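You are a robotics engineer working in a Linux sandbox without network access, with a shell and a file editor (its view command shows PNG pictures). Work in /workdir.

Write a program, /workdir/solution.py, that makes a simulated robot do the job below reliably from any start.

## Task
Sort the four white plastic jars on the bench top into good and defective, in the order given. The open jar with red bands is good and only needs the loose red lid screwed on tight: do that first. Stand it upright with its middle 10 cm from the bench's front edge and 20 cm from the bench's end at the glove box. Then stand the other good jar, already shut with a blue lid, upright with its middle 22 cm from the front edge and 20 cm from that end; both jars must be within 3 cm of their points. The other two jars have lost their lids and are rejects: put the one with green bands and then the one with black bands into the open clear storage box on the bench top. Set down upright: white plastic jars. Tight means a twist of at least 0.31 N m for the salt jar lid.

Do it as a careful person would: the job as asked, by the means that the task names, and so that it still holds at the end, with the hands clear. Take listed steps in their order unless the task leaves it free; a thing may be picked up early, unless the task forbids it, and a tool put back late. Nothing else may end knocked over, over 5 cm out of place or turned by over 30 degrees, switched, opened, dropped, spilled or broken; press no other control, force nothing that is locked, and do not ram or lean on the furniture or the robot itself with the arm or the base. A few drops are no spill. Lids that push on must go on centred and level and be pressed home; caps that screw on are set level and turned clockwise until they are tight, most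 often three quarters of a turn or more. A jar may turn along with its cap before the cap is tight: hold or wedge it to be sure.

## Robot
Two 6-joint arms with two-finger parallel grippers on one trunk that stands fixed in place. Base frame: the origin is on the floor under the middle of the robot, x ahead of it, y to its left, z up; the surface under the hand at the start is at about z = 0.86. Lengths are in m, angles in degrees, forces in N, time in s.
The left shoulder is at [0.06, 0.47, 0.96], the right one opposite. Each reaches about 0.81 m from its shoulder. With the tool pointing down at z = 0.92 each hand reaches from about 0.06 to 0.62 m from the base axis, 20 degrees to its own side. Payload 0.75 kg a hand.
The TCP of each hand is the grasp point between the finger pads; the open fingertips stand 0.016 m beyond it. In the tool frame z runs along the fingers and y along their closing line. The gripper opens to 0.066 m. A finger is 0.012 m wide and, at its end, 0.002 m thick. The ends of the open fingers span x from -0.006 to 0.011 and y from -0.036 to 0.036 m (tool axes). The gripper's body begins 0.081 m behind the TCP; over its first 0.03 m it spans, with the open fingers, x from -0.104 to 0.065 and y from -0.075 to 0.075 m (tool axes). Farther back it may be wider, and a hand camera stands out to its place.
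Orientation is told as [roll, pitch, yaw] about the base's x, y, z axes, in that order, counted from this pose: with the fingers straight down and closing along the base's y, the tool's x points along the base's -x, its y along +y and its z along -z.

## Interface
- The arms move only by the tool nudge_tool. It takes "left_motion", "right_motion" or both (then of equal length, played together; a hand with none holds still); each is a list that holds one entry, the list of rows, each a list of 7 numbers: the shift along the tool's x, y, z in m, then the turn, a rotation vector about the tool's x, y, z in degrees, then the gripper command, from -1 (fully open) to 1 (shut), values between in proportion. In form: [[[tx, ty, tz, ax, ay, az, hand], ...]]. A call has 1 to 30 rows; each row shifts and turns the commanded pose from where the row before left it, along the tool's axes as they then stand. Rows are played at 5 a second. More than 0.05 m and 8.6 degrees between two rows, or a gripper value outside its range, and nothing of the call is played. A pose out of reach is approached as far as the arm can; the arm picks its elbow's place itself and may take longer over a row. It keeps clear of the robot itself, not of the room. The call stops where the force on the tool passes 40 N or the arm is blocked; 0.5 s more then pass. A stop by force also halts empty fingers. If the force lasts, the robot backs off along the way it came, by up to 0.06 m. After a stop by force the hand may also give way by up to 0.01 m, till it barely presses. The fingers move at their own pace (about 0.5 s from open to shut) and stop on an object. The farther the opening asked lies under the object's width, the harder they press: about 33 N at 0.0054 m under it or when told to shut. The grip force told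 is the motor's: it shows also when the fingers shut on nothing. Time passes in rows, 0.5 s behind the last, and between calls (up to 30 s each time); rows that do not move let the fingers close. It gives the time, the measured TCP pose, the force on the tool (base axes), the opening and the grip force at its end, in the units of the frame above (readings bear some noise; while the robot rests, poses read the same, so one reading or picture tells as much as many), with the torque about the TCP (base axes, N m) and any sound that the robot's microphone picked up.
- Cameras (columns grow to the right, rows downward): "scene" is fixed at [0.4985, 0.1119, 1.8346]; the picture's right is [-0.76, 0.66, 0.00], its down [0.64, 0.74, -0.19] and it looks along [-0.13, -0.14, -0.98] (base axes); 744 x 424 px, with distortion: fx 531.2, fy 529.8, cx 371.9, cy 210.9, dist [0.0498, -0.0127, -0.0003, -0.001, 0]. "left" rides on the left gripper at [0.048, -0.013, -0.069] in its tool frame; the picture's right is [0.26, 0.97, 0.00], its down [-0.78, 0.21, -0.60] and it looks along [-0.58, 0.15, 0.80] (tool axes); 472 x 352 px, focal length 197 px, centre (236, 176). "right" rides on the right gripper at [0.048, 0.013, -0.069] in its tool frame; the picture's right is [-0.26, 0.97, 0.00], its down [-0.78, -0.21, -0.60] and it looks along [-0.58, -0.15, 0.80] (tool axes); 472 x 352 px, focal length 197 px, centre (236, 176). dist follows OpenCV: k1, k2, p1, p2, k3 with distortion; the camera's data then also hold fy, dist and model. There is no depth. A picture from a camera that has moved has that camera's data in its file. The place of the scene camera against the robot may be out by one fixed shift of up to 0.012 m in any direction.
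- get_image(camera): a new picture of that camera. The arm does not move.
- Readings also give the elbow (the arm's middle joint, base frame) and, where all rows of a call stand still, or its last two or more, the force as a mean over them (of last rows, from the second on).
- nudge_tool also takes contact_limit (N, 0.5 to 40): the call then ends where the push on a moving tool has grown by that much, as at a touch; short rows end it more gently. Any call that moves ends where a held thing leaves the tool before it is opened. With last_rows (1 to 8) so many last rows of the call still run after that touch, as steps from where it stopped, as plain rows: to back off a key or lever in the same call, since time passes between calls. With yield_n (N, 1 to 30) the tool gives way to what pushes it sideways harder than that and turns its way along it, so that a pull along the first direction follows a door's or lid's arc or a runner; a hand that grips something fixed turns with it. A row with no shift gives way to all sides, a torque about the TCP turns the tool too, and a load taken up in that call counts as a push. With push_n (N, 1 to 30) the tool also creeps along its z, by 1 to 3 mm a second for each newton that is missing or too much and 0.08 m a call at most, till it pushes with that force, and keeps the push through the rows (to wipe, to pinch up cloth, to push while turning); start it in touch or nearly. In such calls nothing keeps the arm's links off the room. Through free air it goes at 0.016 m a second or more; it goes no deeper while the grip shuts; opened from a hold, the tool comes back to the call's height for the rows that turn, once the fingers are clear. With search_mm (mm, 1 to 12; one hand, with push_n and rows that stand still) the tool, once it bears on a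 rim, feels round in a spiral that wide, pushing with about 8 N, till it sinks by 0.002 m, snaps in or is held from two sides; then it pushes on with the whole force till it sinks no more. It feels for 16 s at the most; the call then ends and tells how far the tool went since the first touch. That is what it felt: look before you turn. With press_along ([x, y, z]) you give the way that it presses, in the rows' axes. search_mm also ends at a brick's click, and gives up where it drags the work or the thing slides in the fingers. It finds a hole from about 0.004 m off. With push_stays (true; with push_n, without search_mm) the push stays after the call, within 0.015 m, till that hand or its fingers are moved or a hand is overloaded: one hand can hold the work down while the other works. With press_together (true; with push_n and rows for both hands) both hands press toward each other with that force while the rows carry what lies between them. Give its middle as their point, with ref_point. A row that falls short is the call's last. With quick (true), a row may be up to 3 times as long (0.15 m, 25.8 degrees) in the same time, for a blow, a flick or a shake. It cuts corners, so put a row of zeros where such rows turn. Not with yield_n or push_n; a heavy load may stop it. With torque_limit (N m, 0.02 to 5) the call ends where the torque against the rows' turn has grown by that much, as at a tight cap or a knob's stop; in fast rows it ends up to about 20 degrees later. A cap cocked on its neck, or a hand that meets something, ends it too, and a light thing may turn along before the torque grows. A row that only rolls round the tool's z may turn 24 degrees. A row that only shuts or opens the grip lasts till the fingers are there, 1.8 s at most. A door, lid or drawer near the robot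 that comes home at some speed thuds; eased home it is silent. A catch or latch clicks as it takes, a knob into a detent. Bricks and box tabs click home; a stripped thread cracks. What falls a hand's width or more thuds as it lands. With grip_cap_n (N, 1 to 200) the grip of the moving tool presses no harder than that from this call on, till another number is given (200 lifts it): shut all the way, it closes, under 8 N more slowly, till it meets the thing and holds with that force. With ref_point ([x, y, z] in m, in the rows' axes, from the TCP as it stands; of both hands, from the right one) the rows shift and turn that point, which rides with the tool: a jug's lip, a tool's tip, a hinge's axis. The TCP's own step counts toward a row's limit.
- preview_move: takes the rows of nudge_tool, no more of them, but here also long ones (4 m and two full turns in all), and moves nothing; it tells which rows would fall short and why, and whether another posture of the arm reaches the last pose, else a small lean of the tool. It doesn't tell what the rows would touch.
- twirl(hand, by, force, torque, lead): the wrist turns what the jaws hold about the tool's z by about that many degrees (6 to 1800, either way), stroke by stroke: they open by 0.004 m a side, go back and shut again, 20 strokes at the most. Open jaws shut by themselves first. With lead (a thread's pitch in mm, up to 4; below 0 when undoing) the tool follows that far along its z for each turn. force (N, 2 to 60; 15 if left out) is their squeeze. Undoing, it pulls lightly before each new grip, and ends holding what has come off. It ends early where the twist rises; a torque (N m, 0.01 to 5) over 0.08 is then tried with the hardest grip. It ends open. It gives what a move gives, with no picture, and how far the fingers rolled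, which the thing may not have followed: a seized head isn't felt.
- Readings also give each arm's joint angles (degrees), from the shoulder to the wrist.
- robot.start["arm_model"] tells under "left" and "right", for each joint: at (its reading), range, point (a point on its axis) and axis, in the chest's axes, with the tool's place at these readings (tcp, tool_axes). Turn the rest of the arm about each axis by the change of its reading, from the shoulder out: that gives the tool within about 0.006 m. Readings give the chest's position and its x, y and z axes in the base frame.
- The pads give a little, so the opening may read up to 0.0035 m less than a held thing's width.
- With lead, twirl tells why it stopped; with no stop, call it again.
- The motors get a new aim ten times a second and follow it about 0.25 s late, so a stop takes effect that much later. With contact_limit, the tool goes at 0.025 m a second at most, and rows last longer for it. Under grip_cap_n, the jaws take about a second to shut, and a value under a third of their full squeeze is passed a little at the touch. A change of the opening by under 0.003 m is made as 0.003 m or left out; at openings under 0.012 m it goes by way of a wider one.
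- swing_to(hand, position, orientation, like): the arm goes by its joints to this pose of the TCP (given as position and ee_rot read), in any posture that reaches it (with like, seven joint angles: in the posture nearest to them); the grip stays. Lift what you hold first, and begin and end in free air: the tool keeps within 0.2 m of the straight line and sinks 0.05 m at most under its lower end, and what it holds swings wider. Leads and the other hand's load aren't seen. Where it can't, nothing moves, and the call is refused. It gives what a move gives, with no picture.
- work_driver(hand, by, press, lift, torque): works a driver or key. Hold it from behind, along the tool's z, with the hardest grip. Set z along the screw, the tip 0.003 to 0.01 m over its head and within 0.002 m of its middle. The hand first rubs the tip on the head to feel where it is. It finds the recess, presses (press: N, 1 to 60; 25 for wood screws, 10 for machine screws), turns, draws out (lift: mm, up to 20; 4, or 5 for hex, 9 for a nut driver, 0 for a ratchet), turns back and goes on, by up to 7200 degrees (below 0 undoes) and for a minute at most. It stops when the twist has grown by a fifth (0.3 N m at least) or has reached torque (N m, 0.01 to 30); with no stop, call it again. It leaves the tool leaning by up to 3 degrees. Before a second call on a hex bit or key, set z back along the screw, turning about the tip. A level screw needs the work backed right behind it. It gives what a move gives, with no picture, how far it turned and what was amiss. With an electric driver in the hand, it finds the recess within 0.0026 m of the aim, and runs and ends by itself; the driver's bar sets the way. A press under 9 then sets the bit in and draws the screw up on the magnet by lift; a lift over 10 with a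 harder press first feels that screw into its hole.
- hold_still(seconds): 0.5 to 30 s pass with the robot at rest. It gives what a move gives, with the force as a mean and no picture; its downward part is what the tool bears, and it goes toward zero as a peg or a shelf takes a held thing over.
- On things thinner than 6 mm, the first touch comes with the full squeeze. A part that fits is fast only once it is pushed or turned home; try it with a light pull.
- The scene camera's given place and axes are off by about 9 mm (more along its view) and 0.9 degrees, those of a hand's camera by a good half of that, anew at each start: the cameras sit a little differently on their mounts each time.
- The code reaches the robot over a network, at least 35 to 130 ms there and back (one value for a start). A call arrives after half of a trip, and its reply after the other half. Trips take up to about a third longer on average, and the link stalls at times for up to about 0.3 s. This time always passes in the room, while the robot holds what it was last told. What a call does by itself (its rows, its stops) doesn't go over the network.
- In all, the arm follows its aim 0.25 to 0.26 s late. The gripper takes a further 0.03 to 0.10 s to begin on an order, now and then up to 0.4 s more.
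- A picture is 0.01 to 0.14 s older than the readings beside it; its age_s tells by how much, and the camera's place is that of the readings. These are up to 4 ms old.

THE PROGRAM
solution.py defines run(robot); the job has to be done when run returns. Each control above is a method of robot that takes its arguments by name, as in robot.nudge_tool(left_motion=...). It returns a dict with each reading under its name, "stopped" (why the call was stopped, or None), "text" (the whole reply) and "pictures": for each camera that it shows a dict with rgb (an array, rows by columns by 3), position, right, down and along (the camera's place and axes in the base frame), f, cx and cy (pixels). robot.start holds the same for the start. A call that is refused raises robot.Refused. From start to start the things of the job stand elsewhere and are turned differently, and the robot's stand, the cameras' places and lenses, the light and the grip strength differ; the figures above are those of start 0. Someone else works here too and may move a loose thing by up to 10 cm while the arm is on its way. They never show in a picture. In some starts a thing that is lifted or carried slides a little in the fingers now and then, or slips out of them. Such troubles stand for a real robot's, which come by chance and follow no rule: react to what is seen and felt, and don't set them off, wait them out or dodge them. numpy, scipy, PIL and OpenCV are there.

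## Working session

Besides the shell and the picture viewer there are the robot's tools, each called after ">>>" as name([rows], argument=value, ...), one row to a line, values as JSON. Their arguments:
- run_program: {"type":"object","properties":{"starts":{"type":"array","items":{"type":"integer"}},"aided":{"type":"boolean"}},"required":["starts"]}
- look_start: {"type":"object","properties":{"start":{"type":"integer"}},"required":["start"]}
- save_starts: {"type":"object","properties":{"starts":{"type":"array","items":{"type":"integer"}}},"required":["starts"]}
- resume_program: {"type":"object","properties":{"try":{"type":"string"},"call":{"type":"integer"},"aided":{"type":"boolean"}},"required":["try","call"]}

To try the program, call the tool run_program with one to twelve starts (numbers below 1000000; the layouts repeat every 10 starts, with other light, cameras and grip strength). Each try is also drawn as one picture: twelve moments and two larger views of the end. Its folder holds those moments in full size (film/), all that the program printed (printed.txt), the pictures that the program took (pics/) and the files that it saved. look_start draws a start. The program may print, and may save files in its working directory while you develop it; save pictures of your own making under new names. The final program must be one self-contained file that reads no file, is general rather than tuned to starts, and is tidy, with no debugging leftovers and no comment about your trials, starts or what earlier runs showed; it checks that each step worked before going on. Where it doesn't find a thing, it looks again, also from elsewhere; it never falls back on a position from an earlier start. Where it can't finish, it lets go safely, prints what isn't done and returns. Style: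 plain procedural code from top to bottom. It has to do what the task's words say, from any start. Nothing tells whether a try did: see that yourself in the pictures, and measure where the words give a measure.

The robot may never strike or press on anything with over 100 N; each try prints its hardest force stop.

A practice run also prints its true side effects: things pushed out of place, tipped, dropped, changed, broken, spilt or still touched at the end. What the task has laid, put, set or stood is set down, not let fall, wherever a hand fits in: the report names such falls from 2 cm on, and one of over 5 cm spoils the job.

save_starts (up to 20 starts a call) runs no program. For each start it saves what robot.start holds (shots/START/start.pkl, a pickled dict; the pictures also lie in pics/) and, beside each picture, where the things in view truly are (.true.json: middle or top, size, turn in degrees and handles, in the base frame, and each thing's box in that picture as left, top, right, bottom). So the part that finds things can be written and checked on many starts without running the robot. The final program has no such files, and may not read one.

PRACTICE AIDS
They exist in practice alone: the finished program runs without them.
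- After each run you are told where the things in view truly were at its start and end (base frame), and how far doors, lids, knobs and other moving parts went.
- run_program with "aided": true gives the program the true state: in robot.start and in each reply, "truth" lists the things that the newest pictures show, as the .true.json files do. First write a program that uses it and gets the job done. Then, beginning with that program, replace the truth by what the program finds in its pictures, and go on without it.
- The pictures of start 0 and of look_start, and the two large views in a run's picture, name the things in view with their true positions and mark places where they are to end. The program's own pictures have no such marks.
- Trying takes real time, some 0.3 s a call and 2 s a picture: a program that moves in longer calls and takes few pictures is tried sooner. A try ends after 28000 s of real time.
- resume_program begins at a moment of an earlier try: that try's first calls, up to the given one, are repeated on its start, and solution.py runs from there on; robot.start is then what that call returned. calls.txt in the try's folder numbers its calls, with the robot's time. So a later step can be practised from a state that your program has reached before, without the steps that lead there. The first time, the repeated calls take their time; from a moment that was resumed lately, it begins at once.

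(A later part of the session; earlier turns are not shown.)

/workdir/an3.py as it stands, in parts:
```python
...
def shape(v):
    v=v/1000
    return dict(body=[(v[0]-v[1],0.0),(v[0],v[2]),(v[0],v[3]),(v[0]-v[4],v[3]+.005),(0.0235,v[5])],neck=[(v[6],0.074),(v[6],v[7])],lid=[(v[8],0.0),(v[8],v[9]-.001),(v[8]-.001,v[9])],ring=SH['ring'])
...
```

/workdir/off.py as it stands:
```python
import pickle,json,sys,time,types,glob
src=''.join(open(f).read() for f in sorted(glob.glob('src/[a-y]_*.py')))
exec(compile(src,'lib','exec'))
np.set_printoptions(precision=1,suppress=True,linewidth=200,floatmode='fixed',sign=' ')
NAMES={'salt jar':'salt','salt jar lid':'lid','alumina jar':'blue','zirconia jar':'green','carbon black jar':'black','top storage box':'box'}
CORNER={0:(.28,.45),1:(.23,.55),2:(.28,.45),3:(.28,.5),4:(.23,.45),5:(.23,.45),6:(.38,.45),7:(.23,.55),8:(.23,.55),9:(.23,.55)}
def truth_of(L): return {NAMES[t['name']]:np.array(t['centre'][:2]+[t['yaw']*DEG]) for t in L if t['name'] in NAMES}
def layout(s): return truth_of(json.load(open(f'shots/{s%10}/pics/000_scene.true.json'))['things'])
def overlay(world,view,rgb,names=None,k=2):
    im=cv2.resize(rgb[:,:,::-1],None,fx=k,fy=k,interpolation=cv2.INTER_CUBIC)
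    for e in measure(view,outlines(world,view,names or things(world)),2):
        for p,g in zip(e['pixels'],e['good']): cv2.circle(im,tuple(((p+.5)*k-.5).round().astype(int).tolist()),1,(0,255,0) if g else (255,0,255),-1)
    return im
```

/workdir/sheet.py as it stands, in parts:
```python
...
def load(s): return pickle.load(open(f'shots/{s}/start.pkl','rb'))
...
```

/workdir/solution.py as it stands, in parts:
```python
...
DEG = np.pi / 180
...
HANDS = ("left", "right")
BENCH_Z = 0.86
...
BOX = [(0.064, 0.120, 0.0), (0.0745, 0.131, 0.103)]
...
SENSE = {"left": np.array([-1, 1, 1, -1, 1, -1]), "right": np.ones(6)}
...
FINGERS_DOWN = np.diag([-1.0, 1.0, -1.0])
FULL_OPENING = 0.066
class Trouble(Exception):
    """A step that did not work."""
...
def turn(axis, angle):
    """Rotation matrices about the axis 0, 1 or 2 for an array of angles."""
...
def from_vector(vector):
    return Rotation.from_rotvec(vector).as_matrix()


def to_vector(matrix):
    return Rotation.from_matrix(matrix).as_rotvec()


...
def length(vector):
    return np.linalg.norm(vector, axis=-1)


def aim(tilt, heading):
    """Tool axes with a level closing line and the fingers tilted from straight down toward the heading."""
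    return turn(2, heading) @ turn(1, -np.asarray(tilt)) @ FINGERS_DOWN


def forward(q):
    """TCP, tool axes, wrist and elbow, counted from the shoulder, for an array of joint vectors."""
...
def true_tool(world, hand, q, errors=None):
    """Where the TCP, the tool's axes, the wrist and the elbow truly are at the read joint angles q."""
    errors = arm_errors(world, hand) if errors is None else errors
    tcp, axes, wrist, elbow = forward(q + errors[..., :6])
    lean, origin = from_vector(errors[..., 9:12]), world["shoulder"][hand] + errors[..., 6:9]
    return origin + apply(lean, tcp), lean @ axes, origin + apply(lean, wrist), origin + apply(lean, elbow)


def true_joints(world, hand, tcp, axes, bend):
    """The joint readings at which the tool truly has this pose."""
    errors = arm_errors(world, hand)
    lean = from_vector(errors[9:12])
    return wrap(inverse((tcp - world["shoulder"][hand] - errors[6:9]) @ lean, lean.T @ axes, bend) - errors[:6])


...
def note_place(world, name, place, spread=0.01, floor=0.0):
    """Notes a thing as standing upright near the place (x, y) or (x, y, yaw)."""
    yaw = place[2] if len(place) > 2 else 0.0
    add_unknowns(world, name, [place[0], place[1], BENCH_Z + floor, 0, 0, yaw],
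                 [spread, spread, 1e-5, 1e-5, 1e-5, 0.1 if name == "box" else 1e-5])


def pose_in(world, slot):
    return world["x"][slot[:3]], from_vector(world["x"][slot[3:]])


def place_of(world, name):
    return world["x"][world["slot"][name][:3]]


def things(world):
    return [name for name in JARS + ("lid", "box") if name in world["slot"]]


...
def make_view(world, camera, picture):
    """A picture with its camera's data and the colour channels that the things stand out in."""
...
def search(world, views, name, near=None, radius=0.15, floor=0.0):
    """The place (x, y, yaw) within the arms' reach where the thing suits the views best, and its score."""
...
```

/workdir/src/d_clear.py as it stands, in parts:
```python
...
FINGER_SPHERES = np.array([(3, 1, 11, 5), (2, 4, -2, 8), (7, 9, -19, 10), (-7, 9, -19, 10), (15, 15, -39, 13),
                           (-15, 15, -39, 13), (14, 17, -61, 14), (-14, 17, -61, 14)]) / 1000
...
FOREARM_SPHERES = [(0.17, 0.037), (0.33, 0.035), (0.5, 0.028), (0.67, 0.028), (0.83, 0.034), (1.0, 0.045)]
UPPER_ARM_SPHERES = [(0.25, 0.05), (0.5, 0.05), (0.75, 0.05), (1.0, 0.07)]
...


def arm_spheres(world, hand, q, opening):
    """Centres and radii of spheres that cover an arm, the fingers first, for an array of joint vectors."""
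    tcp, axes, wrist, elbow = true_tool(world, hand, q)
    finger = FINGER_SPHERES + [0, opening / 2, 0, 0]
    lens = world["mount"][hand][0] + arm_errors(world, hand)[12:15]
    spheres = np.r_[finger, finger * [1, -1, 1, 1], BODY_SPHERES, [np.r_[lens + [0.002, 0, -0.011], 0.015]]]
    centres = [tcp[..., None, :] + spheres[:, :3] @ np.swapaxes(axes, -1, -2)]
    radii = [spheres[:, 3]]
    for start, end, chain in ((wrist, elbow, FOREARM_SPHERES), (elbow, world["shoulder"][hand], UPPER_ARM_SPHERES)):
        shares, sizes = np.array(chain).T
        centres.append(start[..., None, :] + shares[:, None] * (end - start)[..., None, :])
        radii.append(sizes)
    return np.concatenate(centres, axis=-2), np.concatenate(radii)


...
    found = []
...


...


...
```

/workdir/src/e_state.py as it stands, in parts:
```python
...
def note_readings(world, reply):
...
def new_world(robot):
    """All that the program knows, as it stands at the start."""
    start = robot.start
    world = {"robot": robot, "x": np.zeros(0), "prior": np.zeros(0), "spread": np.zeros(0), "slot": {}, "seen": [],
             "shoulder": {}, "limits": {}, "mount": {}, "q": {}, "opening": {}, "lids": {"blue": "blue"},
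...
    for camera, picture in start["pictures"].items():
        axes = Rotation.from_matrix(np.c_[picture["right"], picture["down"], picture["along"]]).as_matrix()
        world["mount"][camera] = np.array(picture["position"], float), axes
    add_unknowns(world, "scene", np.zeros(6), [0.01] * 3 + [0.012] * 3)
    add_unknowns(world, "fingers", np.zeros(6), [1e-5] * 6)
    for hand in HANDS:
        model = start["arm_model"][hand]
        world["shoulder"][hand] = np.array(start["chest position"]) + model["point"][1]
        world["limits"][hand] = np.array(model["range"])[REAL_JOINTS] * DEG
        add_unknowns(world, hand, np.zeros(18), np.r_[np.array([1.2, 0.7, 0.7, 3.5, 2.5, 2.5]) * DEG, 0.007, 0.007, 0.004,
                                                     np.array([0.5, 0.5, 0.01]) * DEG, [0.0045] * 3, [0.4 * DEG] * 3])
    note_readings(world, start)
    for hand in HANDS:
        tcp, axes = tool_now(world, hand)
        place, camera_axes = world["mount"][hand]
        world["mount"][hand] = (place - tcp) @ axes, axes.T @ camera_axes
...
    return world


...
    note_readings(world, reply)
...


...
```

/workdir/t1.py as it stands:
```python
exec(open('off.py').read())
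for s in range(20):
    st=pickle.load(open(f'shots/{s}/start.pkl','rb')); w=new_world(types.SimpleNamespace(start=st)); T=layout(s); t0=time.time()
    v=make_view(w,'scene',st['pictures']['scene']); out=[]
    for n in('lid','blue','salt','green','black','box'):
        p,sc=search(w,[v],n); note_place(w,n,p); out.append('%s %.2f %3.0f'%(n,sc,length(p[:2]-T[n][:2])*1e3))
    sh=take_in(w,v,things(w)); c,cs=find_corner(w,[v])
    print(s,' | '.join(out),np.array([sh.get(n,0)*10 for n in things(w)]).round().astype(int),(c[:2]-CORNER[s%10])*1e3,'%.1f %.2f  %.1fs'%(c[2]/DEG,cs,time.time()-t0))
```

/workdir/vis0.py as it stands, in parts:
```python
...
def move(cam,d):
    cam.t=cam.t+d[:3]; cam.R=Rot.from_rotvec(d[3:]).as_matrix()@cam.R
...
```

```bash
cd /workdir
cat >> src/d_clear.py <<'E'
def blocks(world, skip):
    """The furniture and the box's walls as (origin, axes, low corner, high corner)."""
    found = []
    if world["corner"] is not None:
        origin, axes = np.r_[world["corner"][:2], BENCH_Z], turn(2, world["corner"][2])
        found += [(origin, axes, np.array(low), np.array(high)) for low, high in FURNITURE]
    if "box" in world["slot"] and "box" not in skip:
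        origin, axes = pose_in(world, world["slot"]["box"])
        (inner_x, inner_y, _), (x, y, z) = BOX
        for side in (1, -1):
            for low, high in (((x - 0.005, -y, z / 2), (x, y, z)), ((-x, y - 0.005, z / 2), (x, y, z)),
                              ((inner_x - 0.002, -y, 0), (x, y, z / 2)), ((-x, inner_y - 0.002, 0), (x, y, z / 2))):
                ends = np.array([low, high]) * [side, side, 1]
                found.append((origin, axes, ends.min(axis=0), ends.max(axis=0)))
    return found


def room_gaps(world, centres, radii, skip):
    """Each sphere's distance from the furniture and from the things that are not to be skipped."""
    gaps = np.full(centres.shape[:-1], 1.0)
    for origin, axes, low, high in blocks(world, skip):
        local = (centres - origin) @ axes
        gaps = np.minimum(gaps, length(np.maximum(np.maximum(low - local, local - high), 0)))
    for name in things(world):
        if name != "box" and name not in skip:
            offset = centres - place_of(world, name)
            for radius, top in [(0.0255, 0.016)] if name == "lid" else [(0.03, 0.068), (0.0255, 0.096)]:
                gaps = np.minimum(gaps, np.hypot(np.maximum(length(offset[..., :2]) - radius, 0), np.maximum(offset[..., 2] - top, 0)))
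    return gaps - radii


def other_hand(hand):
    return HANDS[1 - HANDS.index(hand)]


def clearance(world, hand, q, skip=(), other=None):
    """The arm's least distance from anything, for an array of joint vectors; -1 where the joints can't be so.
    The other arm is taken as it stands, at the joints given as other, or left out if other is False."""
    q = np.asarray(q)
    limits = world["limits"][hand]
    valid = ((q > limits[:, 0] + 4 * DEG) & (q < limits[:, 1] - 4 * DEG)).all(axis=-1) & (q[..., 2] > 20 * DEG)
    centres, radii = arm_spheres(world, hand, q[valid], FULL_OPENING)
    gaps = room_gaps(world, centres, radii, skip)
    above = centres[..., 2] - radii - BENCH_Z
    above[..., :2 * len(FINGER_SPHERES)] += 0.015
    own = length(centres[..., :-10, :2] - world["shoulder"][hand][:2]) - radii[:-10] - 0.08
    least = np.minimum(np.minimum(gaps, above).min(axis=-1), own.min(axis=-1))
    if other is not False:
        idle = other_hand(hand)
        others, sizes = arm_spheres(world, idle, world["q"][idle] if other is None else other, world["opening"][idle])
        between = (centres ** 2).sum(axis=-1)[..., None] + (others ** 2).sum(axis=-1) - 2 * centres @ others.T
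        least = np.minimum(least, (np.sqrt(np.maximum(between, 0)) - radii[:, None] - sizes).min(axis=(-1, -2)))
    result = np.full(q.shape[:-1], -1.0)
    result[valid] = least
    return result


E
python3 - <<'E'
s=open('/workdir/src/d_clear.py').read()
s=s.replace('''UPPER_ARM_SPHERES = [(0.25, 0.05), (0.5, 0.05), (0.75, 0.05), (1.0, 0.07)]
''','''UPPER_ARM_SPHERES = [(0.25, 0.05), (0.5, 0.05), (0.75, 0.05), (1.0, 0.07)]
# What is built onto the bench, as low and high corners counted from the bench's corner at the glove box.
FURNITURE = [((0.07, 0.015, 0), (1, 1, 1.2)),               # glove box
             ((0.42, -0.30, 0), (1, 0.02, 0.6)),            # airlock and its panel
             ((0.383, -0.265, 0.145), (0.43, -0.02, 0.185)),  # valve handles
             ((0.331, -0.37, 0.23), (0.49, -0.35, 0.25)),   # handle of the door clamp
             ((0.425, -0.365, 0.08), (1, -0.29, 0.45)),     # airlock door
             ((0.53, -0.40, 0.1), (1, -0.30, 0.4)),         # its handle
             ((0.40, -1.03, 0), (1, -0.79, 0.09)),          # balance
             ((0.49, -1.03, 0), (1, -0.79, 0.4)),           # its draught shield
             ((0.51, -0.79, 0), (0.65, -0.64, 0.1))]        # vial rack
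''')
open('/workdir/src/d_clear.py','w').write(s)
s=open('/workdir/src/e_state.py').read()
s=s.replace('''"lids": {"blue": "blue"}}''','''"lids": {"blue": "blue"},
             "corner": None, "order": {}, "aim": {}, "lean": {}, "trim": {}, "grip": {hand: -1.0 for hand in HANDS}}''')
s=s.replace('''axes.T @ camera_axes
''','''axes.T @ camera_axes
        start_afresh(world, hand)
''')
s+='''def call(world, control, **arguments):
    reply = getattr(world["robot"], control)(**arguments)
    note_readings(world, reply)
    return reply


def look(world, camera):
    return make_view(world, camera, world["robot"].get_image(camera=camera)["pictures"][camera])


'''
open('/workdir/src/e_state.py','w').write(s)
E
cat > src/f_move.py <<'E'
# ---------------------------------------------------------------- moving the arms

def softness(q):
    """How far the soft joints sag from their order, and how far friction holds them back when they move."""
    reach = length(forward(q)[2][:2])
    return (np.array([0, 3.0 * reach, 0.4, 0, 0.15, 0]) * DEG,
            np.array([0.15, 0.5 + 1.2 * reach, 0.45, 0.22, 0.2, 0.18]) * DEG)


def start_afresh(world, hand):
    """Takes the arm's order to be the one that holds it where it is."""
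    q = world["q"][hand]
    world["aim"][hand], world["order"][hand] = q.copy(), q - softness(q)[0]
    world["lean"][hand], world["trim"][hand] = np.zeros(6), np.zeros(6)


def send(world, hand, orders, **options):
    """Plays joint orders as rows. Returns why the robot stopped, or None."""
    rows = []
    for order in orders:
        poses = forward(np.array([world["order"][hand], order]))
        parts = int(max(length(poses[0][1] - poses[0][0]) / 0.045, length(to_vector(poses[1][0].T @ poses[1][1])) / (8 * DEG))) + 1
        tcps, frames = forward(np.linspace(world["order"][hand], order, parts + 1))[:2]
        for k in range(parts):
            row = np.r_[(tcps[k + 1] - tcps[k]) @ frames[k], to_vector(frames[k].T @ frames[k + 1]) / DEG, world["grip"][hand]]
            rows.append(row.tolist())
        world["order"][hand] = order
    for first in range(0, len(rows), 30):
        stopped = call(world, "nudge_tool", **{hand + "_motion": [rows[first:first + 30]]}, **options)["stopped"]
        if stopped:
            start_afresh(world, hand)
            return stopped
    return None


def follow(world, hand, path, **options):
    """Moves through the joint vectors of the path, making up for sag and friction."""
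    orders = []
    for q in path:
        world["lean"][hand] = np.clip(world["lean"][hand] + (q - world["aim"][hand]) / (0.12 * DEG), -1, 1)
        world["aim"][hand] = q
        sag, friction = softness(q)
        orders.append(q - sag + world["lean"][hand] * friction + world["trim"][hand])
    return send(world, hand, orders, **options)


def settle(world, hand, within=0.001, tries=8):
    """Corrects joint by joint until the tool rests where it was aimed. Returns how far off it still is."""
    goal = world["aim"][hand]
    for attempt in range(tries + 1):
        tcps, frames = forward(np.array([goal, world["q"][hand]]))[:2]
        miss = length((tcps[1] - tcps[0]) * [1, 1, 0.6])
        if attempt == tries or (miss < within and length(to_vector(frames[0].T @ frames[1])) < within * 10):
            return miss
        error = goal - world["q"][hand]
        error *= np.abs(error) * [0.5, 0.3, 0.4, 0.2, 0.2, 0.06] > within * 0.35
        sag, friction = softness(goal)
        lean = np.where(error != 0, np.sign(error), world["lean"][hand])
        world["trim"][hand] += error - 0.25 * (lean - world["lean"][hand]) * friction
        world["lean"][hand] = lean
        if send(world, hand, [goal - sag + lean * friction + world["trim"][hand]] * 2):
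            return 1.0


def line(world, hand, tcp, axes, step=0.015):
    """The joint vectors along the straight way from where the hand is aimed to the pose."""
    start, frame = true_tool(world, hand, world["aim"][hand])[:2]
    swing = to_vector(axes @ frame.T)
    shares = np.linspace(0, 1, int(max(length(tcp - start) / step, length(swing) / (step * 4))) + 2)[1:, None]
    return true_joints(world, hand, start + shares * (tcp - start), from_vector(shares * swing) @ frame, np.sign(world["aim"][hand][4]))


def slide(world, hand, tcp, axes, step=0.015, **options):
    """Moves the tool straight to the pose. Returns why the robot stopped, or None."""
    path = line(world, hand, tcp, axes, step)
    if not np.isfinite(path).all() or np.abs(np.diff(np.r_[[world["aim"][hand]], path], axis=0)).max() > 30 * DEG:
        return "the way is out of reach"
    return follow(world, hand, path, **options)


def set_grip(world, hand, opening, **options):
    world["grip"][hand] = float(np.clip(1 - 2 * opening / FULL_OPENING, -1, 1))
    return send(world, hand, [world["order"][hand]] * 3, **options)


def joint_line(start, end):
    return np.linspace(start, end, int(np.abs(end - start).max() / (2.5 * DEG)) + 2)


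def free_way(world, hand, goal):
    """Joint vectors to go through, straight from one to the next, that keep the empty hand clear of everything."""
    start = world["q"][hand]
    ends = clearance(world, hand, [start, goal])
    random = np.random.default_rng(0)

    def clear(a, b):
        path = joint_line(a, b)
        tcps = true_tool(world, hand, path)[0]
        near = [np.minimum(0.035, min(gap, 0.02) - 0.003 + 0.15 * length(tcps - true_tool(world, hand, end)[0]))
                for gap, end in zip(ends, (start, goal))]
        return (clearance(world, hand, path) >= np.minimum(*near)).all()

    if clear(start, goal):
        return [goal]
    trees = [[(start, [])], [(goal, [])]]
    for attempt in range(500):
        grow, rest = trees[attempt % 2], trees[1 - attempt % 2]
        base, way = grow[random.integers(len(grow))] if attempt > 60 else grow[0]
        node = base + random.random() * 0.7 * (rest[0][0] - base) + np.array([0, -10, -4, 0, 0, 0]) * DEG
        node = node + random.normal(size=6) * np.array([8, 10, 12, 12, 15, 20]) * DEG * (0.7 + attempt / 200)
        if clearance(world, hand, [node])[0] < 0.015 or not clear(base, node):
            continue
        grow.append((node, way + [node]))
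        for meeting, tail in sorted(rest, key=lambda entry: length(entry[0] - node))[:3]:
            if clear(node, meeting):
                vias = way + [node] + tail[::-1]
                return (vias if attempt % 2 == 0 else vias[::-1]) + [goal]
    raise Trouble(f"no free way for the {hand} hand")


def travel(world, hand, goal):
    """Brings the empty hand to the joint vector by a free way."""
    for via in free_way(world, hand, goal):
        start = world["q"][hand]
        for q in np.linspace(start, via, int((np.abs(via - start) * [1, 1, 1, 0.5, 0.7, 0.4]).max() / (35 * DEG)) + 2)[1:]:
            order = q - softness(q)[0]
            tcp, axes = forward(order)[:2]
            angles = Rotation.from_matrix(axes @ FINGERS_DOWN).as_euler("xyz", degrees=True)
            try:
                stopped = call(world, "swing_to", hand=hand, position=(tcp + world["shoulder"][hand]).tolist(), orientation=angles.tolist(),
                               like=np.insert(order * SENSE[hand] / DEG, 2, 0).tolist())["stopped"]
            except world["robot"].Refused as refusal:
                stopped = str(refusal)
            start_afresh(world, hand)
            if stopped:
                raise Trouble(f"the {hand} hand was stopped on its way: {stopped}")
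            world["aim"][hand], world["order"][hand] = q, order
            world["lean"][hand] = np.clip((q - start) / (2 * DEG), -1, 1)


def park(world, hand):
    """Takes the empty hand back beside its shoulder, out of the other's way and out of the scene camera's view."""
    side = np.sign(world["shoulder"][hand][1])
    home = np.array([-side * 65, -18, 100, 0, 98, 0]) * DEG
    if np.abs(world["q"][hand] - home).max() > 5 * DEG:
        travel(world, hand, home)


E
cat > src/g_survey.py <<'E'
# ---------------------------------------------------------------- the survey

def viewpoints(world, hand, target):
    """Joint vectors high over the bench's front from which the hand's camera sees the target."""
    side = np.sign(world["shoulder"][hand][1])
    for reach, waist, height, tilt, aside in ((0.38, 58, 0.29, 0, 15), (0.45, 48, 0.21, -5, -20),
                                              (0.50, 68, 0.22, 18, 20), (0.35, 40, 0.25, 12, -5)):
        tcp = np.r_[world["shoulder"][hand][:2] + reach * turn(2, -side * waist * DEG)[:2, 0], BENCH_Z + height]
        heading = np.arctan2(target[1] - tcp[1], target[0] + 0.05 - tcp[0]) + side * aside * DEG
        yield true_joints(world, hand, tcp, aim(tilt * DEG, heading), 1)


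E
cat > exp.py <<'E'
import pickle
def run(robot):
    world=new_world(robot); log=[]
    def shot(c):
        p=robot.get_image(camera=c)['pictures'][c]; log.append((c,{a:b for a,b in world['reply'].items() if a not in('truth','pictures','text')},p)); return make_view(world,c,p)
    for h in HANDS: park(world,h)
    v=shot('scene')
    for n in('lid','blue','salt','green'): note_place(world,n,search(world,[v],n)[0])
    middle=np.mean([place_of(world,n) for n in things(world)],0)
    for h in HANDS:
        for q in viewpoints(world,h,middle):
            travel(world,h,q); shot(h)
        if h=='left':
            travel(world,h,true_joints(world,h,np.array([.24,.28,1.16]),aim(0,40*DEG),1)); shot(h)
        park(world,h)
    shot('scene')
    pickle.dump((robot.start,log),open('log.pkl','wb'))
E
cat > build.sh <<'E'
cd /workdir; cat src/*.py $1 > solution.py; python3 -c "import ast;ast.parse(open('solution.py').read())"
E
sed -i 's/\[a-e\]_/[a-y]_/' off.py; bash build.sh exp.py; python3 - <<'E'
exec(open('off.py').read())
st=pickle.load(open('shots/7/start.pkl','rb')); w=new_world(types.SimpleNamespace(start=st))
for h in HANDS:
    side=np.sign(w['shoulder'][h][1]); home = np.array([-side * 65, -18, 100, 0, 98, 0]) * DEG
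    print(h,np.degrees(w['q'][h]),true_tool(w,h,home)[0]*100,clearance(w,h,[home,w['q'][h]])*100)
    for q in viewpoints(w,h,[.45,.05]): print(np.degrees(q),clearance(w,h,[q])*100)
E
```

```text
left [-48.9  -5.3  78.7   0.0 107.1 -48.8] [  17.0   23.3  110.6] [ 3.0  3.0]
[-58.0   7.3  63.4   0.0 109.4 -50.7] [ 3.0]
[-48.1  23.2  56.0   0.3 105.8   3.6] [ 3.0]
[-74.9  38.7  29.1  19.3 115.5 -96.8] [ 3.0]
[-38.2  -8.9  91.3  -3.2  86.0  15.3] [ 3.0]
right [  0.1 -19.2  90.8   0.1 108.9  -0.2] [ 17.0 -23.3 110.6] [ 3.0  3.0]
[  58.0    7.3   63.4    0.0  109.4   33.3] [ 3.0]
[ 48.9  22.7  56.6  -2.1 105.2 -24.8] [ 3.0]
[ 75.0  29.1  46.0 -18.2 101.8  78.2] [ 3.0]
[ 36.8  -8.3  90.7   5.6  87.0 -27.8] [ 3.0]
```

```bash
cd /workdir && ls && cat build.sh && wc -l src/*.py
```

```text
an1.py
an2.py
an3.py
an4.py
an5.py
an6.py
an7.py
an8.py
build.sh
exp.py
kin.py
off.py
pics
runs
sheet.py
shots
solution.py
src
start0
t1.py
tmp
vis0.py
cd /workdir; cat src/*.py $1 > solution.py; python3 -c "import ast;ast.parse(open('solution.py').read())"
   44 src/a_head.py
  100 src/b_kin.py
  400 src/c_vis.py
   94 src/d_clear.py
   47 src/e_state.py
  148 src/f_move.py
   12 src/g_survey.py
  845 total
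```

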